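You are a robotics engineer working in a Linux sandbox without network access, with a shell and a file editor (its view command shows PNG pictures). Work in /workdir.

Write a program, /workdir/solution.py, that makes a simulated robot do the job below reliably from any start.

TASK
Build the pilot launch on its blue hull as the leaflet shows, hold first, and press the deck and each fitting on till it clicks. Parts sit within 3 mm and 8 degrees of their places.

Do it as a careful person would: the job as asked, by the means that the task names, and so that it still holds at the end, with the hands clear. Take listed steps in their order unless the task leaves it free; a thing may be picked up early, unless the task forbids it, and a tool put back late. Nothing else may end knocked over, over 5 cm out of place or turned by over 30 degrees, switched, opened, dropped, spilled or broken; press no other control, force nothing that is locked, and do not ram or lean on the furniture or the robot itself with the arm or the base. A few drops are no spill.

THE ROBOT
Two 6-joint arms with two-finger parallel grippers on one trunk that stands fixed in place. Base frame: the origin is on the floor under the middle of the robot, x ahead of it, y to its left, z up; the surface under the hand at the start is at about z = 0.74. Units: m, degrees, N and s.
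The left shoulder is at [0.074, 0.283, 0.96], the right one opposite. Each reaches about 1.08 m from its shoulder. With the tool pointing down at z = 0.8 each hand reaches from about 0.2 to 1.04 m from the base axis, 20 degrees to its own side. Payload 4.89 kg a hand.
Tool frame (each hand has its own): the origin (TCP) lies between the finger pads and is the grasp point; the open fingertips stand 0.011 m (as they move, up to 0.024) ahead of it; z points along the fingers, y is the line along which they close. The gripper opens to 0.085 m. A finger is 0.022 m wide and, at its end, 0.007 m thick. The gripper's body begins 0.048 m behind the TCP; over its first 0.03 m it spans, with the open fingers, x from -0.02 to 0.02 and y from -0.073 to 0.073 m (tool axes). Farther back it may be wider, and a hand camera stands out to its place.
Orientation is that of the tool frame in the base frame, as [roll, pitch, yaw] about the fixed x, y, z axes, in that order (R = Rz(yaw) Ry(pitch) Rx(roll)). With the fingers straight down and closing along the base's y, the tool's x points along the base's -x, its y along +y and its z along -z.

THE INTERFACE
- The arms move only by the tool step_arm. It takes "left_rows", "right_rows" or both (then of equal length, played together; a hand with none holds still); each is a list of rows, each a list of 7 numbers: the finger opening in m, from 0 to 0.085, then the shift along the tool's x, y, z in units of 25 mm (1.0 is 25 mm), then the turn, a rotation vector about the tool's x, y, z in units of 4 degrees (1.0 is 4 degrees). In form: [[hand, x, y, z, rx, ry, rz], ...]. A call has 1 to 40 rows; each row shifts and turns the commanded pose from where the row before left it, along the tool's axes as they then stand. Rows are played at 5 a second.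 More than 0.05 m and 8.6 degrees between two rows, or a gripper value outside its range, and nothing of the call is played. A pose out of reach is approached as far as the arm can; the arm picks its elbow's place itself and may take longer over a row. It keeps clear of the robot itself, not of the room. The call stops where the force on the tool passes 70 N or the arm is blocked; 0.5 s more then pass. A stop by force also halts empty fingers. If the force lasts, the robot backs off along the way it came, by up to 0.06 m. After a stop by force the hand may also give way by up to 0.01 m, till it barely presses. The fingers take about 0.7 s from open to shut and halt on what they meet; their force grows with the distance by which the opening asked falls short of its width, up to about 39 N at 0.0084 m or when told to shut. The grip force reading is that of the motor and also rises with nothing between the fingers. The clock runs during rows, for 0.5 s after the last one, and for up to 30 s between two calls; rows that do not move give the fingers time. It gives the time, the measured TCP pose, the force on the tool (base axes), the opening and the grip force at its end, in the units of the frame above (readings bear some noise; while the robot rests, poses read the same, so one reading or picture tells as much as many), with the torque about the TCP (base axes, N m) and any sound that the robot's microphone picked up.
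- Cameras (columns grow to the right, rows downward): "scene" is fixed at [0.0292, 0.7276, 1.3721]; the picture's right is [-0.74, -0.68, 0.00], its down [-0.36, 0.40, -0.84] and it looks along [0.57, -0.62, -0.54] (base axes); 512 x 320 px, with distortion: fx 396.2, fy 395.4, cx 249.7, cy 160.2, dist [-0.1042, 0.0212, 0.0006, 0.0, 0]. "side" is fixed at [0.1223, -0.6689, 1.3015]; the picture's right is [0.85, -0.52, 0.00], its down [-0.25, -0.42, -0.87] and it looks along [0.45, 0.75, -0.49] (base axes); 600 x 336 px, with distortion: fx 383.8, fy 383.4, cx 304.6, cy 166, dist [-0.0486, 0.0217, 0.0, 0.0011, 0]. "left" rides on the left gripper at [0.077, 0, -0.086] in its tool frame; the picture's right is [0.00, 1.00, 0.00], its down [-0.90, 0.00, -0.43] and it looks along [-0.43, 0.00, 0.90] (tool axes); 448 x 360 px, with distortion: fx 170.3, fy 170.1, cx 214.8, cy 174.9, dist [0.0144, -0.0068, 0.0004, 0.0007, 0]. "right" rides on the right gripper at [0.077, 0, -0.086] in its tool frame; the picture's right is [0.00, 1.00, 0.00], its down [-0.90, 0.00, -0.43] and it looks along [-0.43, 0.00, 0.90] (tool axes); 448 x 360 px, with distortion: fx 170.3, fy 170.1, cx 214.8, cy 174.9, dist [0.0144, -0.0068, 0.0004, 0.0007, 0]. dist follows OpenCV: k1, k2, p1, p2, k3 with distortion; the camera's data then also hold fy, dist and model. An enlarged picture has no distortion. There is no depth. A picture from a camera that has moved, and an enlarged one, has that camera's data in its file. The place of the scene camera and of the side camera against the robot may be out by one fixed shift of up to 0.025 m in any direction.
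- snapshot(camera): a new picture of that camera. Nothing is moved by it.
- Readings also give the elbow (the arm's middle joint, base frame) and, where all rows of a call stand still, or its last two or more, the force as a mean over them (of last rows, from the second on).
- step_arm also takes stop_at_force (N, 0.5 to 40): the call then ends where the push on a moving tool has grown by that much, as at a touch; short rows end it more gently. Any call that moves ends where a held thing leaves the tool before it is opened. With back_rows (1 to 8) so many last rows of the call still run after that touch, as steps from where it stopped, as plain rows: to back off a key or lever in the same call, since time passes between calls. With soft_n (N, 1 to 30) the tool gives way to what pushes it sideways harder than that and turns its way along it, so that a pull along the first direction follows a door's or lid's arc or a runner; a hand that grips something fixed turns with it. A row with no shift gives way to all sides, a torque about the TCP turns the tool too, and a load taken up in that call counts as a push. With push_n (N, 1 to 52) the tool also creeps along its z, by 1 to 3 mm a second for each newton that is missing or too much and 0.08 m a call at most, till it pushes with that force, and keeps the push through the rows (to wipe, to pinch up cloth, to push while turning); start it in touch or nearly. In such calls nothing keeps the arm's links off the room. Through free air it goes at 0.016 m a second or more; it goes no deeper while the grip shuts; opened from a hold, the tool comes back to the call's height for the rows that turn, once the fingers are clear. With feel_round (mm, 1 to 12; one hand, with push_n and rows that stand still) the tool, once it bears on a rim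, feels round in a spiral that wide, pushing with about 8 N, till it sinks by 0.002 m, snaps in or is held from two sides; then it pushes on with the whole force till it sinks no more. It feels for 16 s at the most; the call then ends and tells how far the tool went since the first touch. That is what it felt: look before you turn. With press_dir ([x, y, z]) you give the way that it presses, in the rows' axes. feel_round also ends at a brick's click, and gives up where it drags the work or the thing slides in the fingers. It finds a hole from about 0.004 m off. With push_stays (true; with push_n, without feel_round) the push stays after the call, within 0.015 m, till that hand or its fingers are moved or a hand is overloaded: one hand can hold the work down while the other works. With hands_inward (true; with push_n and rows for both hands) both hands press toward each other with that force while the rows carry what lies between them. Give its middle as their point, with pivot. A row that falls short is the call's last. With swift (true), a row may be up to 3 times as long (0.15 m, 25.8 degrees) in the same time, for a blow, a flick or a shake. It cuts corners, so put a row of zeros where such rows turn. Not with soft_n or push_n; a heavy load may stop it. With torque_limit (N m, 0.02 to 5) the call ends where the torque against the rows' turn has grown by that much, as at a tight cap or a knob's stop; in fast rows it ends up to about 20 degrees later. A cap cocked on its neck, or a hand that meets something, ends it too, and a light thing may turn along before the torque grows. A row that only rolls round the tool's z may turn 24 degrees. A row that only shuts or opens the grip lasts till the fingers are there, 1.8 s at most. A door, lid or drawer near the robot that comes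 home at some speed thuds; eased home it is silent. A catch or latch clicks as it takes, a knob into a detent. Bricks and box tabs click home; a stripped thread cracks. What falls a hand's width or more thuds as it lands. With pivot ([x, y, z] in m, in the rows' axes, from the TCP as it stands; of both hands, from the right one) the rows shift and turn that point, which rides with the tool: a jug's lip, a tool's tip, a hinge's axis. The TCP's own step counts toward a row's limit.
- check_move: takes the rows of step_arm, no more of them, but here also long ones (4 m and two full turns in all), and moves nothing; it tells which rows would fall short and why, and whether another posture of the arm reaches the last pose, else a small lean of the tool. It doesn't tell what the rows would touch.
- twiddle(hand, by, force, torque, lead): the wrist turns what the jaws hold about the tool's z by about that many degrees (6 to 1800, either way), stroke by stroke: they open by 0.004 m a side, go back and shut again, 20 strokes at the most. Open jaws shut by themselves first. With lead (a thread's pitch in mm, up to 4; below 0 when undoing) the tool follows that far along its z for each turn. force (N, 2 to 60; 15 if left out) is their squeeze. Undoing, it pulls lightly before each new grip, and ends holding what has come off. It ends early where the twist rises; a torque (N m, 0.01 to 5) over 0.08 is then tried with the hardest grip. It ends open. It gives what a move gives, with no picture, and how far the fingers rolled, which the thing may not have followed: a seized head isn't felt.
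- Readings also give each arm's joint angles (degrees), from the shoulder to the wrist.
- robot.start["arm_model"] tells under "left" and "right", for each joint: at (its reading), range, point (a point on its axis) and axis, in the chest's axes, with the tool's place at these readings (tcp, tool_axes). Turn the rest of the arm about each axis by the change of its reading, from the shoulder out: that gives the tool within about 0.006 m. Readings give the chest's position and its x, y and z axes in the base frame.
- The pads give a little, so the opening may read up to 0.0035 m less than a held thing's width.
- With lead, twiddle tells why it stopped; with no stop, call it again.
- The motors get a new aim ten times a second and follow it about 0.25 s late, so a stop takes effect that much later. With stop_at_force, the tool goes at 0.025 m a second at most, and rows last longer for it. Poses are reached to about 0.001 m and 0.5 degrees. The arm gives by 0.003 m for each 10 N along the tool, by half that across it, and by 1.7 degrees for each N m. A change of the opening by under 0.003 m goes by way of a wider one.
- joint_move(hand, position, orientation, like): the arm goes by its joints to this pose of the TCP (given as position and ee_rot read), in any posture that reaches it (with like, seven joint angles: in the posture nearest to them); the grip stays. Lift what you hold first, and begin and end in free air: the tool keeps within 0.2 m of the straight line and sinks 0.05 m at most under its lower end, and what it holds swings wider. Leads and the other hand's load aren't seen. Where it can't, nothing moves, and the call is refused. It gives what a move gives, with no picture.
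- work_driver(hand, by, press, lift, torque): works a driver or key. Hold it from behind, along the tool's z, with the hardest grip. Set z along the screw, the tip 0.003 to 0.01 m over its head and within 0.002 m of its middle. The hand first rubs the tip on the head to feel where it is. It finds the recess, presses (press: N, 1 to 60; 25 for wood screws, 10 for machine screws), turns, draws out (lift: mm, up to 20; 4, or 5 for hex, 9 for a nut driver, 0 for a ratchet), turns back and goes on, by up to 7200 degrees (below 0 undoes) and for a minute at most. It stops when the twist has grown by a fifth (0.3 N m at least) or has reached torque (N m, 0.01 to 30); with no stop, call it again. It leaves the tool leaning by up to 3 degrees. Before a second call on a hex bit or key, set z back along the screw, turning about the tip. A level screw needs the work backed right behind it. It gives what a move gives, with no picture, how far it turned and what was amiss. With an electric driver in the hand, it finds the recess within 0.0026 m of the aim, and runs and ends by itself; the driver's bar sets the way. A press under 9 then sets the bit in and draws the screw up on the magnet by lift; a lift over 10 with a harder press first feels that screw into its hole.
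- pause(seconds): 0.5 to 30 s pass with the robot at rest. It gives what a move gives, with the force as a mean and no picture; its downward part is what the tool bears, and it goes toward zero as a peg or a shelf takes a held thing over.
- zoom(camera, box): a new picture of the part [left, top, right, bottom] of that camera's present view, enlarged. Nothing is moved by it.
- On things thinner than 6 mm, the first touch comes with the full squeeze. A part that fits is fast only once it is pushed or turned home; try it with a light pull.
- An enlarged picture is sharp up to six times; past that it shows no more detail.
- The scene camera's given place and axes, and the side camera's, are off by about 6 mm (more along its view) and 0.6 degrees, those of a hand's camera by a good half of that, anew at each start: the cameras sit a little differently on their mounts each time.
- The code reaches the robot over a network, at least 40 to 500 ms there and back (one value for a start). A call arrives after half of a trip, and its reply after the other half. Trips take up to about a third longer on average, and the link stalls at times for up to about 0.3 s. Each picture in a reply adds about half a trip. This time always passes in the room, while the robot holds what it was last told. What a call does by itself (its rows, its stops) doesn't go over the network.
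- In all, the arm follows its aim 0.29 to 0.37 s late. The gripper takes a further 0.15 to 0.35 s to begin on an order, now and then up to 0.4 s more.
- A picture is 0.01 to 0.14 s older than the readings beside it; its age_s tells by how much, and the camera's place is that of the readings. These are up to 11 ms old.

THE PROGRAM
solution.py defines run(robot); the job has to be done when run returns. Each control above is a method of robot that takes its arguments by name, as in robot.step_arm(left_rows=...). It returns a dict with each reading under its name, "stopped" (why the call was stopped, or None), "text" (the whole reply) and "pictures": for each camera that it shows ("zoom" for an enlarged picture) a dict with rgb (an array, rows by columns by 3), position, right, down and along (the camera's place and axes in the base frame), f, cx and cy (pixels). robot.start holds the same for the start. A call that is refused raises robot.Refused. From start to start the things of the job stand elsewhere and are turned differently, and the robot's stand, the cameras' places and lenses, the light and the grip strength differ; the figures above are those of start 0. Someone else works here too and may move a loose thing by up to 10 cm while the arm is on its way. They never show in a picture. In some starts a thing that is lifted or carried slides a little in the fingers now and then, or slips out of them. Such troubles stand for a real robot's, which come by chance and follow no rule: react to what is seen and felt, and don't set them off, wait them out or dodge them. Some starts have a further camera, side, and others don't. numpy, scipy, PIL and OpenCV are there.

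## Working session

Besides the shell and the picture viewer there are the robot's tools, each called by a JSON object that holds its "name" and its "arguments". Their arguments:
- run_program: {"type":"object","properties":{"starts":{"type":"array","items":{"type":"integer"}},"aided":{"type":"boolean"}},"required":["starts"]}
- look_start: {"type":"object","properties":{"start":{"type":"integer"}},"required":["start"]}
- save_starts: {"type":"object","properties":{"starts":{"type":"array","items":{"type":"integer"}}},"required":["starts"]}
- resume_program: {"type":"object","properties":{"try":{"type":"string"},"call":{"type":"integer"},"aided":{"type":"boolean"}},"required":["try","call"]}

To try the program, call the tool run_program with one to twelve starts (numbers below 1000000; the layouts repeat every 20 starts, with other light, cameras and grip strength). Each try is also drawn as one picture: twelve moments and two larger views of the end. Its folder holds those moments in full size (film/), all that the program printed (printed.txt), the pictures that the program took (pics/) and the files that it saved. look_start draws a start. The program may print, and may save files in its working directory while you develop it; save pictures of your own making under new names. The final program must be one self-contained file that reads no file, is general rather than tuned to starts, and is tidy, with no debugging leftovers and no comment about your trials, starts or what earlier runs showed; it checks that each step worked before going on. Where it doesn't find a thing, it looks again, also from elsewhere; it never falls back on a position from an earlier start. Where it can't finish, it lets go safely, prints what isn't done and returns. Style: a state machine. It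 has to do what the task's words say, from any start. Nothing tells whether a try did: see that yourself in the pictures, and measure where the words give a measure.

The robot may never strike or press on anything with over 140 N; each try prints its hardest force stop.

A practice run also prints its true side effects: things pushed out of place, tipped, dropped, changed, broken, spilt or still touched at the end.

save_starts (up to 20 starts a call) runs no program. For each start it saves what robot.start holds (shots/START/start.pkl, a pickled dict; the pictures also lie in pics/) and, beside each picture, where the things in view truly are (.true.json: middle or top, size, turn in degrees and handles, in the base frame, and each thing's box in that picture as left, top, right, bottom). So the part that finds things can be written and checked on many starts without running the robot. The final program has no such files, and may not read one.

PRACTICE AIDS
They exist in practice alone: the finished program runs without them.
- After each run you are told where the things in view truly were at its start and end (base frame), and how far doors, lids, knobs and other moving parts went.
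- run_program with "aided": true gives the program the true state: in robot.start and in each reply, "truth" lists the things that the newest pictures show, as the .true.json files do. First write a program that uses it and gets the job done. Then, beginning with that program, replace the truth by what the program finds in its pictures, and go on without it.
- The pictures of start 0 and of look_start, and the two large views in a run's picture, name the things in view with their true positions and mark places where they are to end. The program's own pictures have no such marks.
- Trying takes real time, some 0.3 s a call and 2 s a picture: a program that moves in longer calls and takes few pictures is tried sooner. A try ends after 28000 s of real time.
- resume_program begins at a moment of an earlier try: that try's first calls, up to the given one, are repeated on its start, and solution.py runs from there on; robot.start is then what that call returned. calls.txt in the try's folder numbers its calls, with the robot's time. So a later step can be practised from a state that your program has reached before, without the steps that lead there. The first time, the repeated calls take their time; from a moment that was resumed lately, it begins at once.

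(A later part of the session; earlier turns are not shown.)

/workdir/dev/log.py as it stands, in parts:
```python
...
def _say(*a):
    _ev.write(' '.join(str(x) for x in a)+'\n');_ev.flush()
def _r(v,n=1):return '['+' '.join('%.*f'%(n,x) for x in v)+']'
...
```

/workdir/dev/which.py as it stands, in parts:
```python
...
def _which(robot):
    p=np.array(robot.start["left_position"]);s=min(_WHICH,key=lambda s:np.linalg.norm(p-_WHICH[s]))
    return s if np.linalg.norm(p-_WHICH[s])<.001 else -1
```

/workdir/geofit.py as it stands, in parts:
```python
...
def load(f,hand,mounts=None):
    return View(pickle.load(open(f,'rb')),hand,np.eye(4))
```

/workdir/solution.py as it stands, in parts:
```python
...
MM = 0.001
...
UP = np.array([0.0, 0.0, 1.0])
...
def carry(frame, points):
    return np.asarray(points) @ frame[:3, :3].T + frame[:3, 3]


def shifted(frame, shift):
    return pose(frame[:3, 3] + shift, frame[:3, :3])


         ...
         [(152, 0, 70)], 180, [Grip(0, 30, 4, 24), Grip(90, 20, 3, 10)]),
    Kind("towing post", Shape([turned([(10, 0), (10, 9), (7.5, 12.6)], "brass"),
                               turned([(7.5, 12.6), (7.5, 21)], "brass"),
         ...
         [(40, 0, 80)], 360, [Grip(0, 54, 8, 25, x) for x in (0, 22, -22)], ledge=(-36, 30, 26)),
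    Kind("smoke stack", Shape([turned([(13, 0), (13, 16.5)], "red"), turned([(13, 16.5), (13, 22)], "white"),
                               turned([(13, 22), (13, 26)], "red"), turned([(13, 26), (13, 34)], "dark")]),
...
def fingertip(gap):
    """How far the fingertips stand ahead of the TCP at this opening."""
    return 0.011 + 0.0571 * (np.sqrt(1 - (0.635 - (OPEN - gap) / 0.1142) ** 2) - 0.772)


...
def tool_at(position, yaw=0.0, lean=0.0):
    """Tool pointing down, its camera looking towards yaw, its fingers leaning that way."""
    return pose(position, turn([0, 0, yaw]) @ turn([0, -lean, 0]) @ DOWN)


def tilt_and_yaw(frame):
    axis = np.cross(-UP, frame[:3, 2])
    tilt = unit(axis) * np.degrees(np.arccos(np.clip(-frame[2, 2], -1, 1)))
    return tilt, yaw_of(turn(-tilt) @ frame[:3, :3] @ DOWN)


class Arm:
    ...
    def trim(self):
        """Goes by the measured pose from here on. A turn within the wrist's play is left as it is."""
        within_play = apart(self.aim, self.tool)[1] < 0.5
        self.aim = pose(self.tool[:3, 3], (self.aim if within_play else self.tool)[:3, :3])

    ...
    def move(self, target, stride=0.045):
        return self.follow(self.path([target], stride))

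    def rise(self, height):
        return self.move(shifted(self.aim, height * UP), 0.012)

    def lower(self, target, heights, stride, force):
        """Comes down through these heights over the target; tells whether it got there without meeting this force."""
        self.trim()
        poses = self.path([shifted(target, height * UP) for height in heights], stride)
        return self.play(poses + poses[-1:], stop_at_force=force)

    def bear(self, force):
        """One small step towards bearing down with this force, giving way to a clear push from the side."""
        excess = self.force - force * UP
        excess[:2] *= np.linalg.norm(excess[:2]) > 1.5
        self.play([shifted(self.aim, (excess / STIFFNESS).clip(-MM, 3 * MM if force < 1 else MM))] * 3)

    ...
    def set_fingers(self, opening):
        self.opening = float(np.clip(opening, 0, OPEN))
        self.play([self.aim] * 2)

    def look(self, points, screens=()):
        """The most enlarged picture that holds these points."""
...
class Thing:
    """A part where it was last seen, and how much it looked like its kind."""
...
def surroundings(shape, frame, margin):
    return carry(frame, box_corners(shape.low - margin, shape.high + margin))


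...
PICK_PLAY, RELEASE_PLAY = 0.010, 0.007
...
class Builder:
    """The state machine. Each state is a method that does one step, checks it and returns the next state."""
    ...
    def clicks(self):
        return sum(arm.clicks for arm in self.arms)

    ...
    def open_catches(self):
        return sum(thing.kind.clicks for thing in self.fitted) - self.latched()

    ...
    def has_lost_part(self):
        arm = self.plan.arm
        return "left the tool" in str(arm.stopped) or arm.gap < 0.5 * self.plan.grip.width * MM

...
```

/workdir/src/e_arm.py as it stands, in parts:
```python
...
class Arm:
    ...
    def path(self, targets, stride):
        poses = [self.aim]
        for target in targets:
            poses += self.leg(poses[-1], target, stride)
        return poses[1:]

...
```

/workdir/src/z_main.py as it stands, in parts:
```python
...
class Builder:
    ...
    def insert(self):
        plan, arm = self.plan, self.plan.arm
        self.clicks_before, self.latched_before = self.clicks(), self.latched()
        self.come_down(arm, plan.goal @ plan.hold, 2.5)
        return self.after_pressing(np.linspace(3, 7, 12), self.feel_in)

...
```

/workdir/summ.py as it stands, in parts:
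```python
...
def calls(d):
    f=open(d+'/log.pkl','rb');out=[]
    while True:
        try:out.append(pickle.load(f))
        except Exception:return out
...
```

```bash
cd /workdir && cat > pops.py <<'EOF'
import sys,glob,re,numpy as np
from summ import calls
import pickle
def stream(f):
    f=open(f,'rb');out=[]
    while True:
        try:out.append(pickle.load(f))
        except Exception:return out
from scipy.spatial.transform import Rotation as R
def show(d,a,b):
    L=calls(d)
    for n in range(a,b+1):
        name,kw,r=L[n]
        if name!='step_arm':continue
        h='left' if 'left_rows' in kw else 'right'
        rot=(R.from_euler('xyz',r[h+'_ee_rot'],degrees=True)*R.from_euler('xyz',[180,0,180],degrees=True).inv()).as_euler('zyx',degrees=True)
        print('  #%d'%n,len(kw[h+'_rows']),'p',np.round(np.array(r[h+'_position'])*1e3,1),'tilt',np.round(rot,1),'F',r.get(h+'_mean force') or r[h+'_contact_force'],'M',r[h+'_moment'],'gap %.1f'%(r[h+'_finger_gap']*1e3),r.get('heard') or '')
if __name__=='__main__':
    show(sys.argv[1],int(sys.argv[2]),int(sys.argv[3]))
EOF
python3 pops.py runs/015_start16 448 466; echo; python3 pops.py runs/015_start16 488 506; echo; python3 pops.py runs/015_start16 535 553;  python3 - <<'EOF'
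import sys
sys.path.insert(0,'/workdir')
from summ import calls
L=calls('/workdir/runs/015_start16')
for n,(a,k,r) in enumerate(L):
    if isinstance(r,dict) and 'pop' in str(r.get('heard')):
        print(n,r['text'][:900]);break
EOF
```

```text
  #448 2 p [ 511.3 -160.9  769.5] tilt [15.4  9.5 -2.5] F [-0.06, 0.05, -0.05] M [0.01, -0.03, -0.01] gap 17.6 
  #450 18 p [661.3  40.4 899.8] tilt [75.5  2.5 -9.3] F [0.4, 0.13, 0.14] M [-0.01, 0.01, -0.01] gap 17.6 
  #452 2 p [661.4  40.4 898.1] tilt [75.5  2.5 -9.3] F [-0.4, 0.3, 0.3] M [0.01, 0.0, 0.02] gap 17.6 
  #453 8 p [661.3  40.5 887.9] tilt [75.5  2.5 -9.3] F [0.3, 0.3, 0.5] M [0.01, -0.02, 0.02] gap 17.6 
  #454 22 p [661.5  40.9 881.3] tilt [75.5  2.5 -9.4] F [0.0, -0.2, 1.8] M [0.0, 0.05, -0.03] gap 17.6 
  #455 3 p [661.6  41.  881.5] tilt [75.5  2.5 -9.3] F [-0.23, -0.37, 0.85] M [-0.01, 0.0, 0.0] gap 17.6 
  #456 3 p [661.3  40.8 880.8] tilt [75.5  2.6 -9.3] F [-1.17, -0.95, 3.35] M [-0.03, 0.08, 0.03] gap 17.6 
  #457 3 p [661.3  40.8 879.4] tilt [75.5  2.7 -9.4] F [-1.62, -1.42, 2.37] M [-0.09, 0.05, -0.02] gap 17.6 
  #458 3 p [661.2  40.7 878.2] tilt [75.5  2.5 -9.3] F [-0.9, -0.9, 0.39] M [0.01, 0.03, -0.01] gap 17.6 
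  #459 3 p [661.   40.6 877.1] tilt [75.5  2.5 -9.3] F [-0.49, -0.44, -0.05] M [-0.02, -0.04, 0.02] gap 17.6 
  #460 3 p [661.   40.6 877.1] tilt [75.5  2.5 -9.3] F [-0.14, -0.08, 0.3] M [-0.01, 0.02, -0.03] gap 17.6 
  #461 3 p [661.   40.2 875.6] tilt [75.5  2.6 -9.3] F [-0.28, -0.67, 1.45] M [-0.01, 0.01, -0.02] gap 17.6 snap
  #462 2 p [661.1  40.7 875.7] tilt [75.5  2.5 -9.5] F [-0.43, -0.58, 0.05] M [0.02, 0.0, 0.02] gap 25.3 pop
  #463 6 p [660.6  40.6 917.4] tilt [75.5  2.5 -9.5] F [-0.31, -0.2, 0.11] M [0.04, 0.01, 0.01] gap 25.3 
  #464 24 p [ 463.7 -620.7 1076.7] tilt [0.3 0.  0.2] F [-0.2, -0.42, 0.03] M [0.02, 0.0, 0.0] gap 25.3 
  #465 21 p [659.6 109.6 885.3] tilt [-90.   -0.2  -0. ] F [0.28, -0.33, 0.13] M [0.01, -0.01, -0.01] gap 53.3 
  #466 6 p [660.9 112.5 861.3] tilt [-90.   -0.2  -0. ] F [-0.6, 0.2, 0.7] M [0.01, 0.0, 0.01] gap 53.3 

  #488 2 p [ 604.7 -246.2  766.5] tilt [-28.1   0.    0.1] F [-0.06, -0.06, -0.02] M [-0.05, -0.01, -0.03] gap 45.9 
  #490 19 p [659.7  -8.9 912. ] tilt [-89.5  -0.1   0.1] F [-0.08, -0.03, -0.51] M [0.03, 0.02, 0.01] gap 45.9 
  #492 5 p [660.2  -6.  894.5] tilt [-90.   -0.1   0.1] F [0.1, 0.4, -0.3] M [-0.05, -0.03, -0.04] gap 45.9 
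  #493 8 p [659.5  -7.  884.1] tilt [-90.   -0.1   0.1] F [0.4, -0.3, -0.5] M [-0.02, 0.01, -0.01] gap 45.9 
  #494 21 p [659.8  -7.2 876.5] tilt [-90.    0.    0.1] F [0.5, 1.1, 0.0] M [0.03, -0.01, 0.0] gap 45.9 
  #495 3 p [659.3  -7.8 876.6] tilt [-90.   -0.1   0.3] F [-0.08, 3.18, -0.23] M [0.11, 0.0, 0.03] gap 45.9 pop
  #496 3 p [659.6  -7.5 875.7] tilt [-90.   -0.1   0.1] F [0.34, 1.22, 0.69] M [0.03, 0.01, 0.03] gap 45.9 
  #497 3 p [659.4  -7.3 874.6] tilt [-90.   -0.1   0.1] F [0.04, 0.47, -0.13] M [-0.02, -0.05, -0.02] gap 45.9 
  #498 3 p [659.4  -7.3 873.8] tilt [-90.   -0.1   0.1] F [-0.32, 0.13, 0.34] M [0.03, 0.0, -0.02] gap 45.9 
  #499 3 p [659.3  -7.3 872.8] tilt [-90.   -0.1   0.1] F [0.57, 1.49, 1.12] M [0.0, -0.02, 0.06] gap 45.9 snap
  #500 3 p [659.6  -7.3 872.7] tilt [-90.    0.2   0.1] F [-1.88, 1.84, 4.08] M [0.0, 0.12, 0.02] gap 45.9 
  #501 3 p [659.7  -7.3 872.7] tilt [-90.    0.1   0.1] F [-1.62, 1.57, 4.18] M [0.0, 0.18, 0.05] gap 45.9 
  #502 3 p [659.8  -7.3 872.7] tilt [-90.    0.1   0.1] F [-1.31, 1.46, 4.48] M [0.01, 0.1, 0.02] gap 45.9 
  #503 3 p [659.8  -7.3 872.7] tilt [-90.    0.1   0.1] F [-1.24, 0.29, 6.35] M [-0.02, 0.16, 0.06] gap 45.9 
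  #504 3 p [659.9  -7.2 872.6] tilt [-90.    0.1   0.1] F [-0.67, -0.02, 6.39] M [-0.01, 0.17, -0.01] gap 45.9 
  #505 3 p [659.9  -7.1 872.6] tilt [-90.    0.1   0.1] F [-0.79, 0.16, 6.18] M [-0.04, 0.14, 0.0] gap 45.9 
  #506 3 p [659.9  -7.1 872.6] tilt [-90.    0.1   0.1] F [-0.27, 0.26, 6.38] M [0.01, 0.16, 0.02] gap 45.9 

  #535 2 p [ 503.9 -397.4  765. ] tilt [42.1  0.  -0. ] F [-0.03, -0.28, -0.03] M [0.0, 0.0, -0.05] gap 50.0 
  #537 24 p [660.6  -7.4 924.7] tilt [90.1  0.1  0.3] F [0.29, 0.09, 0.06] M [0.02, -0.02, -0.01] gap 50.0 
  #539 2 p [659.6  -6.7 920.7] tilt [90.1  0.1  0.3] F [0.5, -0.2, 0.1] M [-0.03, -0.03, -0.02] gap 50.0 
  #540 8 p [660.   -6.9 909.9] tilt [90.1  0.1  0.3] F [0.5, 0.1, -0.3] M [0.03, 0.0, 0.03] gap 50.0 
  #541 21 p [660.1  -6.4 898.4] tilt [90.1  0.2  0.2] F [-0.5, -1.3, -0.5] M [-0.07, 0.03, 0.0] gap 50.0 snap, pop
  #542 3 p [660.2  -6.4 899. ] tilt [90.1  0.1  0.1] F [-0.33, -0.84, 1.85] M [-0.02, -0.02, 0.01] gap 50.0 
  #543 3 p [660.1  -6.6 898. ] tilt [90.1  0.1  0.1] F [-0.06, -0.05, 1.31] M [-0.03, -0.02, 0.02] gap 50.0 
  #544 3 p [660.1  -6.6 898. ] tilt [90.1  0.1  0.1] F [-0.41, -0.06, 2.55] M [-0.03, -0.04, 0.02] gap 50.0 
  #545 3 p [660.1  -6.6 897.9] tilt [90.1  0.   0.1] F [-0.69, -0.42, 4.5] M [-0.05, -0.01, -0.02] gap 50.0 
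  #546 3 p [660.2  -6.6 897.9] tilt [90.1  0.   0.1] F [-0.77, -0.14, 4.45] M [-0.03, -0.01, 0.0] gap 50.0 
  #547 3 p [660.2  -6.6 897.9] tilt [90.1  0.   0.1] F [-0.33, -0.63, 4.48] M [-0.04, -0.02, -0.02] gap 50.0 
  #548 3 p [660.2  -6.6 897.9] tilt [90.1  0.   0.1] F [-0.57, -0.57, 4.52] M [-0.04, 0.0, -0.01] gap 50.0 
  #549 3 p [660.2  -6.6 897.9] tilt [90.1  0.   0.1] F [-0.85, -0.5, 6.38] M [-0.06, -0.01, -0.01] gap 50.0 
  #550 3 p [660.2  -6.6 897.9] tilt [90.1  0.   0.1] F [-1.27, -0.6, 6.59] M [-0.04, 0.01, 0.02] gap 50.0 
  #551 3 p [660.2  -6.6 897.9] tilt [90.1  0.   0.1] F [-1.02, -0.5, 6.81] M [0.0, 0.01, 0.0] gap 50.0 
  #552 3 p [660.   -6.8 897.8] tilt [90.1  0.   0.2] F [0.12, 1.41, 6.24] M [-0.04, -0.03, 0.06] gap 50.0 pop
  #553 3 p [660.   -6.9 897.9] tilt [90.1  0.   0.2] F [0.07, 1.11, 6.59] M [-0.02, -0.02, 0.0] gap 50.0 snap
462 time_s: 879.7
left_position: [0.4621, 0.619, 1.082]
left_ee_rot: [179.8, 0.1, 179.5]
left_contact_force: [0.4, 0.3, 0.5]
left_mean force: [-0.02, 0.11, 0.28]
left_moment: [-0.01, -0.02, -0.01]
left_finger_gap: 0.0389
left_grasp_force: 0.1
left_joint angles: [-43.7, -8.2, 0.0, 106.6, 98.6, 90.0, -44.2]
left_elbow: [0.0213, 0.377, 1.3811]
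right_position: [0.6611, 0.0407, 0.8757]
right_ee_rot: [180.0, -9.8, -104.7]
right_contact_force: [0.2, 0.7, -0.6]
right_mean force: [-0.43, -0.58, 0.05]
right_moment: [0.02, 0.0, 0.02]
right_finger_gap: 0.0253
right_grasp_force: 0.1
right_joint angles: [29.6, 46.5, 0.0, 62.3, 102.0, 97.0, -45.4]
right_elbow: [0.3273, -0.2629, 1.2538]
right joints allow a turn about the tool's z of: [220.0, -130.0]
chest position: [0.0, 0.0, 0.96]
chest axes: [[1.0, 0.0, 0.0], [0.0, 1.0, 0.0], [0.0, 0.0, 1.0]]
heard: pop
```

```bash
cd /workdir && cat > pops2.py <<'EOF'
import sys,glob,re,numpy as np
from summ import calls
for d in sys.argv[1:]:
    L=calls(d);part='';goal=None;st='';prev=None
    for l in open(d+'/events.txt'):
        m=re.match(r'(\d+)s #(\d+) (\w+) ?(.*)',l)
        if m:
            st=m[3]
            if st=='approach':part=' '.join(m[4].split()[:2])[:10]
            if st=='insert':goal=np.array(re.findall(r'-?[\d.]+',m[4]),float)
            if st=='press_again':st+=':'+m[4][:5]
        elif l.startswith('     #'):
            n=int(l.split()[0][1:]);_,kw,r=L[n];h='left' if 'left_rows' in kw else 'right'
            cur=(np.array(r[h+'_position'])*1e3,r.get(h+'_mean force') or r[h+'_contact_force'],r[h+'_moment'],r.get('heard'))
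            if 'pop' in str(r.get('heard')) and goal is not None:
                f=lambda v:' '.join('%4.1f'%x for x in v)
                print(d[-2:],n,'%-10s %-17s'%(part,st),'h %4.1f->%4.1f'%((prev[0]-goal)[2],(cur[0]-goal)[2]),'F',f(prev[1]),'->',f(cur[1]),'M',' '.join('%.2f'%x for x in cur[2]),prev[3] or '','/',cur[3])
            prev=cur
EOF
python3 pops2.py runs/015_start{1,3,4,8,9,11,12,16} | cut -c1-170
```

```text
t1 387 wheelhouse insert            h  1.1-> 0.4 F  0.2  2.4  1.7 -> -0.9  0.7  3.5 M 0.00 -0.01 0.03  / snap, pop
t1 428 roof right insert            h 11.5-> 0.3 F -0.6 -0.3 -0.7 -> -0.1  0.0  0.7 M 0.05 -0.05 -0.01  / snap, pop
t1 666 mast right release           h  1.0->-0.3 F -0.3  0.4  1.8 ->  0.1  0.3  0.3 M -0.01 -0.03 0.03 snap / pop
t1 715 mast right press_again:mast  h 53.4->53.3 F -0.1  0.0  4.6 -> -0.8 -0.2  6.2 M 0.00 0.00 -0.02  / pop
t3 328 vent right release           h  0.1->-0.8 F -1.0 -0.5  1.6 ->  0.1 -0.1  0.3 M 0.00 0.01 -0.02 snap / pop
t3 401 radar dome insert            h  4.0-> 3.1 F -0.3  1.2  1.4 -> -0.8  0.5  0.4 M 0.00 0.05 0.00  / pop
t3 405 radar dome insert            h  1.1-> 0.0 F -0.4  0.5  1.6 ->  0.3  2.2  3.1 M 0.08 0.00 0.01  / snap, pop
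t3 406 radar dome insert            h  0.0->-0.1 F  0.3  2.2  3.1 -> -1.1  1.5  4.7 M 0.04 0.03 0.02 snap, pop / pop
t3 408 radar dome insert            h -0.1->-0.3 F -0.6  1.2  4.9 -> -0.6  0.5  6.9 M 0.03 0.04 0.00  / pop
t4 318 life raft  insert            h  0.9-> 0.1 F -0.7  0.5  1.9 -> -2.9 -1.1  3.6 M 0.03 -0.06 -0.04  / snap, pop
t4 392 vent right release           h -0.4->-0.4 F  1.2  0.7  2.7 ->  2.5  1.5  0.3 M -0.01 -0.11 0.01 snap / pop
t4 425 wheelhouse release           h  0.1-> 0.4 F -1.5 -0.8 -0.6 -> -0.2 -0.0 -0.2 M -0.03 0.02 -0.02 snap / pop
t4 461 roof right insert            h  4.1-> 2.1 F  1.0  0.4  2.4 ->  1.0  0.6  0.4 M 0.01 0.01 0.02  / pop
t4 507 radar dome insert            h  5.7-> 4.8 F  0.3  1.4  1.8 -> -1.0  1.2  2.9 M 0.04 0.03 0.01  / pop, pop
t4 512 radar dome insert            h  0.4-> 0.1 F -1.0  0.7  1.9 -> -1.7  1.4  2.1 M 0.08 0.07 -0.02 snap / pop
t4 516 radar dome insert            h -0.2->-0.4 F -0.3  1.4  6.4 -> -0.7  1.2  6.9 M 0.00 0.00 0.00  / pop, snap, snap
t4 518 radar dome release           h -0.1->-1.2 F -0.5  0.6  3.3 ->  0.0  0.3  1.0 M 0.03 0.00 0.00  / pop
t4 565 mast right insert            h  4.6-> 4.0 F  0.2  0.3 -0.1 -> -0.8  1.6  0.7 M 0.05 0.04 0.01  / pop
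t8 440 vent right insert            h 12.2-> 0.6 F  0.3 -0.9 -0.4 -> -0.1  0.2 -1.5 M 0.02 0.04 0.02  / snap, pop
t8 486 wheelhouse insert            h 13.3-> 0.3 F  0.1 -0.5 -0.5 ->  0.5 -0.5  0.8 M -0.07 0.04 0.03  / snap, pop
t8 534 roof right insert            h  5.7-> 4.5 F  0.1  1.1  0.2 -> -0.2  0.7  1.5 M 0.10 -0.01 0.00  / pop
t8 559 roof right reseat            h -0.2->-0.3 F -0.2 -0.1  7.8 ->  0.2  0.7  9.0 M 0.02 0.04 0.00  / pop
t8 631 radar dome insert            h  5.6-> 4.9 F -0.3  1.2 -0.7 -> -0.2  0.4  0.4 M 0.03 0.02 0.00  / pop
t8 635 radar dome insert            h  1.3-> 0.6 F  0.3 -0.2  1.6 ->  0.3  1.9  1.1 M 0.04 -0.02 0.00  / snap, pop
t8 688 radar dome press_again:radar h 28.5->16.4 F  1.6 -0.7  0.5 ->  0.2 -0.1  0.0 M 0.00 0.00 -0.03  / pop
t8 696 radar dome press_again:radar h 16.3->16.2 F -0.6 -0.1  5.7 -> -0.7  0.2  7.3 M 0.00 0.00 -0.02  / pop, pop
t9 475 vent right insert            h  1.1-> 0.3 F -0.7  0.2  1.3 -> -1.4 -0.7  0.2 M -0.04 0.07 0.02  / snap, pop
t9 553 roof right insert            h  0.7->-0.3 F -0.8  1.5  1.2 -> -0.4  0.1  2.7 M 0.02 -0.03 0.01  / snap, pop
t9 555 roof right insert            h -0.3->-0.4 F -1.3  1.3  3.0 -> -2.1 -1.0  4.8 M 0.03 0.01 0.02  / pop
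t9 779 radar dome press_again:radar h 14.7->14.5 F  1.6 -0.6  6.3 -> -1.1  0.5  6.0 M 0.01 0.00 -0.04  / pop
t9 850 mast right press_again:mast  h 52.5->52.2 F -0.1 -0.3  5.3 -> -0.3 -0.5  7.3 M 0.00 -0.01 0.01  / pop
11 424 wheelhouse insert            h  0.9-> 0.2 F  0.8 -0.9  1.0 ->  0.2 -0.4  1.2 M -0.02 0.05 0.01  / snap, pop
11 468 roof right insert            h  4.3-> 3.1 F  0.5  1.7  2.4 ->  0.3  2.0  0.4 M -0.02 0.02 0.02  / pop
11 477 roof right insert            h -0.2->-0.1 F -0.5 -0.1  6.8 -> -1.7 -1.4  7.0 M -0.01 0.01 0.04  / pop, snap
11 517 roof right press_again:roof  h 11.4->11.2 F -1.9 -0.9  4.5 -> -0.3  1.5  5.3 M 0.06 0.03 -0.01  / pop
11 557 roof right press_again:roof  h 11.5->11.4 F -0.2  0.2  4.4 ->  0.5  1.2  6.5 M 0.04 -0.01 0.00  / pop
11 609 radar dome press_again:roof  h -3.2->-3.3 F -0.7  0.3  3.6 -> -0.1  1.2  4.2 M 0.04 0.05 -0.02  / pop
11 612 radar dome press_again:roof  h -3.2->-3.4 F -0.8  0.9  6.3 -> -0.1  2.1  6.1 M 0.06 0.06 -0.04  / pop, pop
11 663 radar dome press_again:roof  h -3.1->-3.3 F  0.1 -0.1  2.6 ->  0.5  1.3  6.2 M 0.04 0.05 -0.01  / pop
11 677 radar dome press_again:radar h 15.6->15.5 F -0.2  0.6  3.4 ->  0.6  1.1  5.2 M 0.01 -0.01 -0.01  / pop
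11 788 mast left  press_again:roof  h -4.8->-4.9 F -0.9  1.5  2.9 ->  0.5  2.0  4.4 M 0.04 -0.06 -0.02  / pop
11 790 mast left  press_again:roof  h -4.9->-4.9 F -0.2  0.8  6.4 ->  0.6  1.8  4.7 M 0.01 -0.05 0.03 snap / pop
11 793 mast left  press_again:roof  h -4.9->-5.0 F -0.5  0.6  6.7 -> -0.8  0.5  8.3 M -0.01 0.00 0.00  / pop, pop
12 408 wheelhouse insert            h 13.5-> 0.3 F -0.6 -0.5 -0.5 -> -0.6  0.2 -1.2 M -0.01 -0.02 0.02  / snap, pop
12 472 roof right insert            h  4.7-> 4.8 F -1.1 -0.4  4.3 ->  0.1  1.2  1.1 M 0.06 0.02 -0.03  / pop
12 475 roof right insert            h  4.1-> 1.4 F -0.6  2.7  3.6 ->  0.0  1.4  0.5 M 0.05 0.03 -0.02  / pop
12 478 roof right insert            h  0.3-> 0.0 F -1.1  2.2  2.7 ->  0.2  2.5  3.9 M 0.10 0.01 -0.02 snap / pop
12 600 radar dome insert            h  7.4-> 7.1 F  0.6  0.1  2.3 ->  0.2  0.3  4.7 M 0.01 -0.03 0.02  / pop
12 606 radar dome insert            h  6.8-> 6.7 F  1.0 -0.6  6.5 ->  0.5  1.6  6.5 M 0.03 -0.01 -0.01  / pop
12 608 radar dome insert            h  7.0-> 6.8 F  1.8  0.2  6.6 -> -0.1  0.4  8.4 M -0.02 0.00 -0.02 snap / pop, pop
12 639 radar dome insert            h  6.6-> 6.4 F  0.2 -0.5  4.9 ->  0.8  0.2  6.0 M -0.01 -0.03 0.00  / pop
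12 642 radar dome insert            h  6.6-> 6.4 F -0.2  0.1  4.9 ->  0.2  0.0  8.7 M -0.09 0.07 -0.01  / pop, snap
12 771 mast right insert            h  1.3-> 1.1 F -0.7  1.2  0.4 -> -1.4  1.7  1.4 M 0.03 0.04 0.01  / pop
16 462 vent right release           h -0.2->-0.1 F -0.3 -0.7  1.4 -> -0.4 -0.6  0.1 M 0.02 0.00 0.02 snap / pop
16 495 wheelhouse insert            h  4.0-> 4.1 F  0.5  1.1  0.0 -> -0.1  3.2 -0.2 M 0.11 0.00 0.03  / pop
16 541 roof right insert            h 11.4->-0.1 F  0.5  0.1 -0.3 -> -0.5 -1.3 -0.5 M -0.07 0.03 0.00  / snap, pop
16 552 roof right insert            h -0.6->-0.7 F -1.0 -0.5  6.8 ->  0.1  1.4  6.2 M -0.04 -0.03 0.06  / pop
16 815 mast right press_again:roof  h -4.3->-4.5 F -0.1 -0.0  4.7 -> -2.3  0.6  6.2 M 0.00 0.07 0.02  / pop
16 881 mast right press_again:mast  h 53.0->52.8 F  0.2 -0.4  4.8 ->  0.8 -0.6  6.5 M 0.00 0.00 -0.01  / pop
```

```bash
cd /workdir && cat dev/which.py && cat > dev/exp1.py <<'EOF'

_STUD={'bollard':7,'winch':6,'towing post':7,'life raft':6,'cabin':6,'smoke stack':7,'vent':7,'wheelhouse':6,'roof':6,'radar dome':7,'mast':7,'deck':6}
_DO=['deck','cabin','vent','wheelhouse','roof','radar dome','mast','life raft','smoke stack']
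_init=Builder.__init__
def _init2(self,robot):
    _init(self,robot)
    self.places.sort(key=lambda p:_DO.index(p[0].name) if p[0].name in _DO else 99)
    self.depth=(0.3,1.0,2.5)[_which(robot)%3]
    _say('     depth',self.depth)
Builder.__init__=_init2
_choose=Builder.choose
def choose(self):
    if self.places[0][0].name not in _DO:
        self.trouble='experiment over, open %d'%self.open_catches();return self.withdraw
    return _choose(self)
Builder.choose=choose
_insert=Builder.insert
def insert(self):
    plan,arm=self.plan,self.plan.arm;kind=plan.thing.kind
    if kind.name=='deck':return _insert(self)
    target=plan.goal@plan.hold;h=(_STUD[kind.name]-self.depth)*MM
    for height,stride in((0.022,0.005),(0.012,0.0015)):
        if arm.tool[2,3]-target[2,3]>height+0.002:arm.lower(target,[height],stride,4)
    arm.lower(target,[h+0.002],0.0007,1.5)
    arm.lower(target,[h],0.0005,1.5)
    if self.has_lost_part():return self.lose_part
    arm.set_fingers(plan.grip.width*MM+RELEASE_PLAY)
    arm.trim();arm.rise(kind.shape.high[2]+0.01);self.holding=False
    arm.look(surroundings(kind.shape,plan.goal,0.01))
    return self.press_on
Builder.insert=insert
def press_on(self):
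    plan=self.plan;thing=Thing(plan.thing.kind,plan.goal)
    x,gap,height=np.multiply({'roof':(0,32,10),'cabin':(0,0,32)}.get(thing.kind.name) or (0,0,thing.kind.shape.high[2]/MM),MM)
    arm=plan.arm;yaw=tilt_and_yaw(arm.tool)[1]
    tool=tool_at(carry(thing.frame,(x,0,height+fingertip(gap))),yaw)
    _say('     PRESS',thing.kind.name,_r(tool[:3,3]*1e3))
    arm.opening=gap;before=self.clicks()
    arm.move(shifted(tool,0.018*UP),0.01)
    arm.lower(tool,[0.010],0.0015,3)
    arm.lower(tool,[0.008,-0.002],0.0005,2)
    for force in np.linspace(2.5,5,10):
        if self.clicks()==before:arm.bear(force)
    _say('     PRESSED',thing.kind.name,'clicks',self.clicks()-before,'open',self.open_catches()+1,_r((arm.tool-tool)[:3,3]*1e3))
    arm.trim();arm.rise(0.03)
    return self.book
Builder.press_on=press_on
def check_catches(self):return self.choose
Builder.check_catches=check_catches
EOF
cat src/*.py dev/log.py dev/which.py dev/exp1.py > solution.py
```

```text
_WHICH={0: (0.5705, 0.3381, 1.0489), 1: (0.6983, 0.3863, 1.0271), 2: (0.5665, 0.283, 1.0926), 3: (0.5055, 0.2419, 1.0637), 4: (0.5436, 0.3322, 1.0626), 5: (0.6458, 0.3055, 1.081), 6: (0.4905, 0.2715, 1.1177), 7: (0.4979, 0.2579, 1.0938), 8: (0.5784, 0.3423, 1.1129), 9: (0.6187, 0.3517, 1.1108), 10: (0.659, 0.3115, 1.0481), 11: (0.6251, 0.4197, 1.0554), 12: (0.6204, 0.2691, 1.0792), 13: (0.534, 0.1703, 1.1104), 14: (0.5808, 0.3758, 1.0822), 15: (0.5358, 0.319, 1.0926), 16: (0.5788, 0.356, 1.1129), 17: (0.5288, 0.1857, 1.0765), 18: (0.6206, 0.4801, 1.0509), 19: (0.6093, 0.2018, 1.0609)}
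def _which(robot):
    p=np.array(robot.start["left_position"]);s=min(_WHICH,key=lambda s:np.linalg.norm(p-_WHICH[s]))
    return s if np.linalg.norm(p-_WHICH[s])<.001 else -1
```

{"name": "run_program", "arguments": {"starts": [1,3,4,8,16,17]}}

```text
start 1: the program ran to its end; ended at 487 s after 276 calls; force stops 0; side effects: none; picture: runs/016_start1/film.png
truly, at the start (base frame, m): steering servo middle [0.813, 0.49, 0.753], turned 86.0 degrees; launch motor middle [0.619, 0.38, 0.75], turned -136.0 degrees; launch battery middle [0.693, 0.521, 0.75], turned 109.0 degrees; trim weight middle [0.825, 0.202, 0.748], turned 89.0 degrees; main deck middle [0.533, 0.229, 0.758], turned -90.0 degrees; deck bollard middle [0.618, 0.212, 0.75], turned -178.0 degrees; deck bollard middle [0.689, 0.409, 0.75], turned -78.0 degrees; deck bollard middle [0.735, 0.367, 0.75], turned 34.0 degrees; deck bollard middle [0.849, 0.309, 0.75], turned -116.0 degrees; towing post middle [0.738, -0.264, 0.753], turned 1.0 degrees; anchor winch middle [0.771, -0.165, 0.753], turned -44.0 degrees; launch cabin middle [0.53, 0.043, 0.756], turned -101.0 degrees; life raft middle [0.651, -0.084, 0.753], turned -98.0 degrees; mushroom vent middle [0.76, -0.106, 0.75], turned -110.0 degrees; smoke stack middle [0.793, -0.217, 0.757], turned -25.0 degrees; wheelhouse middle [0.498, -0.131, 0.756], turned 106.0 degrees
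truly, at the end (base frame, m): steering servo middle [0.813, 0.49, 0.753], turned 86.0 degrees; launch motor middle [0.619, 0.38, 0.75], turned -136.0 degrees; launch battery middle [0.693, 0.521, 0.75], turned 109.0 degrees; trim weight middle [0.825, 0.202, 0.748], turned 89.0 degrees; main deck middle [0.71, 0.145, 0.829], turned -90.0 degrees; deck bollard middle [0.618, 0.212, 0.75], turned -178.0 degrees; deck bollard middle [0.689, 0.409, 0.75], turned -78.0 degrees; deck bollard middle [0.735, 0.367, 0.75], turned 34.0 degrees; deck bollard middle [0.849, 0.309, 0.75], turned -116.0 degrees; towing post middle [0.738, -0.264, 0.753], turned 1.0 degrees; anchor winch middle [0.771, -0.165, 0.753], turned -44.0 degrees; launch cabin middle [0.71, 0.105, 0.837], turned -90.0 degrees; life raft middle [0.71, 0.229, 0.833], turned -91.0 degrees; mushroom vent middle [0.71, 0.136, 0.857], turned -153.0 degrees; smoke stack middle [0.71, 0.185, 0.857], turned 11.0 degrees; wheelhouse middle [0.71, 0.093, 0.863], turned -90.0 degrees
Not done, as experiment over, open 1: trim weight, battery, motor, servo, bollard, bollard, bollard, bollard, winch, towing post
sim 487 s, cpu 16 s

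start 3: the program ran to its end; ended at 530 s after 278 calls; force stops 0; side effects: none; picture: runs/016_start3/film.png
truly, at the start (base frame, m): steering servo middle [0.655, 0.225, 0.753], turned 42.0 degrees; launch motor middle [0.46, 0.146, 0.75], turned -154.0 degrees; launch battery middle [0.465, 0.25, 0.75], turned 134.0 degrees; trim weight middle [0.613, 0.206, 0.748], turned -177.0 degrees; main deck middle [0.47, -0.002, 0.758], turned -84.0 degrees; deck bollard middle [0.77, -0.001, 0.75], turned 72.0 degrees; deck bollard middle [0.392, 0.153, 0.75], turned -126.0 degrees; deck bollard middle [0.638, 0.162, 0.75], turned -51.0 degrees; deck bollard middle [0.557, 0.326, 0.75], turned 70.0 degrees; towing post middle [0.503, -0.227, 0.753], turned -155.0 degrees; anchor winch middle [0.624, -0.346, 0.753], turned -59.0 degrees; launch cabin middle [0.393, -0.177, 0.756], turned -96.0 degrees; life raft middle [0.493, -0.144, 0.753], turned -32.0 degrees; mushroom vent middle [0.81, -0.3, 0.75], turned 22.0 degrees; smoke stack middle [0.723, -0.203, 0.757], turned 23.0 degrees; wheelhouse middle [0.506, -0.324, 0.756], turned 151.0 degrees
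truly, at the end (base frame, m): steering servo middle [0.655, 0.225, 0.753], turned 42.0 degrees; launch motor middle [0.46, 0.146, 0.75], turned -154.0 degrees; launch battery middle [0.465, 0.25, 0.75], turned 134.0 degrees; trim weight middle [0.613, 0.206, 0.748], turned -177.0 degrees; main deck middle [0.61, -0.055, 0.829], turned -90.0 degrees; deck bollard middle [0.77, -0.001, 0.75], turned 72.0 degrees; deck bollard middle [0.392, 0.153, 0.75], turned -126.0 degrees; deck bollard middle [0.638, 0.162, 0.75], turned -51.0 degrees; deck bollard middle [0.557, 0.326, 0.75], turned 70.0 degrees; towing post middle [0.503, -0.227, 0.753], turned -155.0 degrees; anchor winch middle [0.624, -0.346, 0.753], turned -59.0 degrees; launch cabin middle [0.61, -0.095, 0.837], turned -90.0 degrees; life raft middle [0.611, 0.029, 0.833], turned 91.0 degrees; mushroom vent middle [0.61, -0.064, 0.857], turned 84.0 degrees; smoke stack middle [0.61, -0.015, 0.857], turned 66.0 degrees; wheelhouse middle [0.61, -0.107, 0.863], turned -90.0 degrees
Not done, as experiment over, open 0: trim weight, battery, motor, servo, bollard, bollard, bollard, bollard, winch, towing post
sim 530 s, cpu 15 s

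start 4: the program ran to its end; ended at 462 s after 265 calls; force stops 0; side effects: none; picture: runs/016_start4/film.png
truly, at the start (base frame, m): steering servo middle [0.626, 0.3, 0.753], turned -28.0 degrees; launch motor middle [0.699, 0.35, 0.75], turned -130.0 degrees; launch battery middle [0.715, 0.158, 0.75], turned 80.0 degrees; trim weight middle [0.568, 0.375, 0.748], turned 86.0 degrees; main deck middle [0.433, 0.092, 0.758], turned -81.0 degrees; deck bollard middle [0.617, 0.455, 0.75], turned 154.0 degrees; deck bollard middle [0.486, 0.475, 0.75], turned 99.0 degrees; deck bollard middle [0.399, 0.363, 0.75], turned 164.0 degrees; deck bollard middle [0.451, 0.447, 0.75], turned -18.0 degrees; towing post middle [0.648, -0.219, 0.753], turned 162.0 degrees; anchor winch middle [0.545, -0.34, 0.753], turned 58.0 degrees; launch cabin middle [0.454, -0.126, 0.756], turned 4.0 degrees; life raft middle [0.39, -0.291, 0.753], turned 48.0 degrees; mushroom vent middle [0.765, -0.398, 0.75], turned 164.0 degrees; smoke stack middle [0.802, -0.343, 0.757], turned -2.0 degrees; wheelhouse middle [0.706, -0.289, 0.756], turned -89.0 degrees
truly, at the end (base frame, m): steering servo middle [0.626, 0.3, 0.753], turned -28.0 degrees; launch motor middle [0.699, 0.35, 0.75], turned -130.0 degrees; launch battery middle [0.715, 0.158, 0.75], turned 80.0 degrees; trim weight middle [0.568, 0.375, 0.748], turned 86.0 degrees; main deck middle [0.61, 0.045, 0.829], turned -90.0 degrees; deck bollard middle [0.617, 0.455, 0.75], turned 154.0 degrees; deck bollard middle [0.486, 0.475, 0.75], turned 99.0 degrees; deck bollard middle [0.399, 0.363, 0.75], turned 164.0 degrees; deck bollard middle [0.451, 0.447, 0.75], turned -18.0 degrees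; towing post middle [0.648, -0.219, 0.753], turned 162.0 degrees; anchor winch middle [0.545, -0.34, 0.753], turned 58.0 degrees; launch cabin middle [0.61, 0.005, 0.837], turned -90.0 degrees; life raft middle [0.61, 0.129, 0.833], turned 90.0 degrees; mushroom vent middle [0.61, 0.036, 0.857], turned -90.0 degrees; smoke stack middle [0.61, 0.085, 0.857], turned 39.0 degrees; wheelhouse middle [0.61, -0.007, 0.863], turned -90.0 degrees
Not done, as experiment over, open 1: trim weight, battery, motor, servo, bollard, bollard, bollard, bollard, winch, towing post
sim 462 s, cpu 14 s

start 8: the program ran to its end; ended at 519 s after 310 calls; force stops 0; side effects: none; picture: runs/016_start8/film.png
truly, at the start (base frame, m): steering servo middle [0.725, 0.293, 0.753], turned 44.0 degrees; launch motor middle [0.651, 0.5, 0.75], turned -134.0 degrees; launch battery middle [0.69, 0.359, 0.75], turned 101.0 degrees; trim weight middle [0.831, 0.3, 0.748], turned -63.0 degrees; main deck middle [0.609, 0.153, 0.758], turned 78.0 degrees; deck bollard middle [0.805, 0.492, 0.75], turned -63.0 degrees; deck bollard middle [0.556, 0.533, 0.75], turned -112.0 degrees; deck bollard middle [0.898, 0.262, 0.75], turned -112.0 degrees; deck bollard middle [0.924, 0.179, 0.75], turned -135.0 degrees; towing post middle [0.749, -0.244, 0.753], turned 43.0 degrees; anchor winch middle [0.623, -0.166, 0.753], turned 47.0 degrees; launch cabin middle [0.593, -0.014, 0.756], turned 1.0 degrees; life raft middle [0.889, -0.314, 0.753], turned 141.0 degrees; mushroom vent middle [0.891, -0.156, 0.75], turned 132.0 degrees; smoke stack middle [0.71, -0.298, 0.757], turned -46.0 degrees; wheelhouse middle [0.814, -0.188, 0.756], turned -6.0 degrees
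truly, at the end (base frame, m): steering servo middle [0.725, 0.293, 0.753], turned 44.0 degrees; launch motor middle [0.651, 0.5, 0.75], turned -134.0 degrees; launch battery middle [0.69, 0.359, 0.75], turned 101.0 degrees; trim weight middle [0.831, 0.3, 0.748], turned -63.0 degrees; main deck middle [0.76, 0.095, 0.829], turned -90.0 degrees; deck bollard middle [0.805, 0.492, 0.75], turned -63.0 degrees; deck bollard middle [0.556, 0.533, 0.75], turned -112.0 degrees; deck bollard middle [0.898, 0.262, 0.75], turned -112.0 degrees; deck bollard middle [0.924, 0.179, 0.75], turned -135.0 degrees; towing post middle [0.749, -0.244, 0.753], turned 43.0 degrees; anchor winch middle [0.623, -0.166, 0.753], turned 47.0 degrees; launch cabin middle [0.76, 0.055, 0.837], turned -90.0 degrees; life raft middle [0.765, 0.212, 0.821], turned 107.0 degrees; mushroom vent middle [0.76, 0.086, 0.857], turned -151.0 degrees; smoke stack middle [0.76, 0.135, 0.857], turned -3.0 degrees; wheelhouse middle [0.76, 0.043, 0.863], turned -90.0 degrees
Not done, as experiment over, open 4: trim weight, battery, motor, servo, bollard, bollard, bollard, bollard, winch, towing post
sim 519 s, cpu 16 s

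start 16: the program ran to its end; ended at 540 s after 267 calls; force stops 0; side effects: none; picture: runs/016_start16/film.png
truly, at the start (base frame, m): steering servo middle [0.574, 0.429, 0.753], turned -15.0 degrees; launch motor middle [0.568, 0.377, 0.75], turned -91.0 degrees; launch battery middle [0.79, 0.187, 0.75], turned -98.0 degrees; trim weight middle [0.446, 0.276, 0.748], turned -167.0 degrees; main deck middle [0.521, 0.136, 0.758], turned -97.0 degrees; deck bollard middle [0.891, 0.314, 0.75], turned -93.0 degrees; deck bollard middle [0.558, 0.295, 0.75], turned 56.0 degrees; deck bollard middle [0.678, 0.35, 0.75], turned -23.0 degrees; deck bollard middle [0.554, 0.492, 0.75], turned 179.0 degrees; towing post middle [0.491, -0.311, 0.753], turned -39.0 degrees; anchor winch middle [0.565, -0.075, 0.753], turned -64.0 degrees; launch cabin middle [0.476, -0.04, 0.756], turned 151.0 degrees; life raft middle [0.547, -0.122, 0.753], turned -90.0 degrees; mushroom vent middle [0.507, -0.162, 0.75], turned -4.0 degrees; smoke stack middle [0.798, -0.164, 0.757], turned 98.0 degrees; wheelhouse middle [0.605, -0.246, 0.756], turned -28.0 degrees
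truly, at the end (base frame, m): steering servo middle [0.574, 0.429, 0.753], turned -15.0 degrees; launch motor middle [0.568, 0.377, 0.75], turned -91.0 degrees; launch battery middle [0.79, 0.187, 0.75], turned -98.0 degrees; trim weight middle [0.446, 0.276, 0.748], turned -167.0 degrees; main deck middle [0.661, 0.045, 0.829], turned -90.0 degrees; deck bollard middle [0.891, 0.314, 0.75], turned -93.0 degrees; deck bollard middle [0.558, 0.295, 0.75], turned 56.0 degrees; deck bollard middle [0.678, 0.35, 0.75], turned -23.0 degrees; deck bollard middle [0.554, 0.492, 0.75], turned 179.0 degrees; towing post middle [0.491, -0.311, 0.753], turned -39.0 degrees; anchor winch middle [0.565, -0.075, 0.753], turned -64.0 degrees; launch cabin middle [0.661, 0.005, 0.837], turned -90.0 degrees; life raft middle [0.661, 0.129, 0.833], turned -90.0 degrees; mushroom vent middle [0.661, 0.036, 0.857], turned 59.0 degrees; smoke stack middle [0.661, 0.085, 0.857], turned 118.0 degrees; wheelhouse middle [0.661, -0.007, 0.863], turned -90.0 degrees
Not done, as experiment over, open 0: trim weight, battery, motor, servo, bollard, bollard, bollard, bollard, winch, towing post
sim 539 s, cpu 15 s

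start 17: the program ran to its end; ended at 477 s after 258 calls; force stops 0; side effects: none; picture: runs/016_start17/film.png
truly, at the start (base frame, m): steering servo middle [0.705, 0.193, 0.753], turned -27.0 degrees; launch motor middle [0.949, 0.359, 0.75], turned -57.0 degrees; launch battery middle [0.609, 0.337, 0.75], turned -53.0 degrees; trim weight middle [0.794, 0.285, 0.748], turned 116.0 degrees; main deck middle [0.569, 0.029, 0.758], turned -88.0 degrees; deck bollard middle [0.549, 0.27, 0.75], turned 84.0 degrees; deck bollard middle [0.615, 0.253, 0.75], turned 61.0 degrees; deck bollard middle [0.746, 0.264, 0.75], turned -55.0 degrees; deck bollard middle [0.669, 0.036, 0.75], turned 133.0 degrees; towing post middle [0.723, -0.462, 0.753], turned 145.0 degrees; anchor winch middle [0.598, -0.342, 0.753], turned 54.0 degrees; launch cabin middle [0.572, -0.141, 0.756], turned 16.0 degrees; life raft middle [0.851, -0.263, 0.753], turned -91.0 degrees; mushroom vent middle [0.522, -0.349, 0.75], turned 165.0 degrees; smoke stack middle [0.595, -0.228, 0.757], turned -155.0 degrees; wheelhouse middle [0.643, -0.425, 0.756], turned -103.0 degrees
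truly, at the end (base frame, m): steering servo middle [0.705, 0.193, 0.753], turned -27.0 degrees; launch motor middle [0.949, 0.359, 0.75], turned -57.0 degrees; launch battery middle [0.609, 0.337, 0.75], turned -53.0 degrees; trim weight middle [0.794, 0.285, 0.748], turned 116.0 degrees; main deck middle [0.76, -0.054, 0.829], turned -90.0 degrees; deck bollard middle [0.549, 0.27, 0.75], turned 84.0 degrees; deck bollard middle [0.615, 0.253, 0.75], turned 61.0 degrees; deck bollard middle [0.746, 0.264, 0.75], turned -55.0 degrees; deck bollard middle [0.669, 0.036, 0.75], turned 133.0 degrees; towing post middle [0.723, -0.462, 0.753], turned 145.0 degrees; anchor winch middle [0.598, -0.342, 0.753], turned 54.0 degrees; launch cabin middle [0.76, -0.094, 0.837], turned -90.0 degrees; life raft middle [0.76, 0.03, 0.833], turned -91.0 degrees; mushroom vent middle [0.76, -0.063, 0.857], turned -105.0 degrees; smoke stack middle [0.76, -0.014, 0.857], turned -109.0 degrees; wheelhouse middle [0.76, -0.106, 0.863], turned -90.0 degrees
Not done, as experiment over, open 0: trim weight, battery, motor, servo, bollard, bollard, bollard, bollard, winch, towing post
sim 477 s, cpu 15 s
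```

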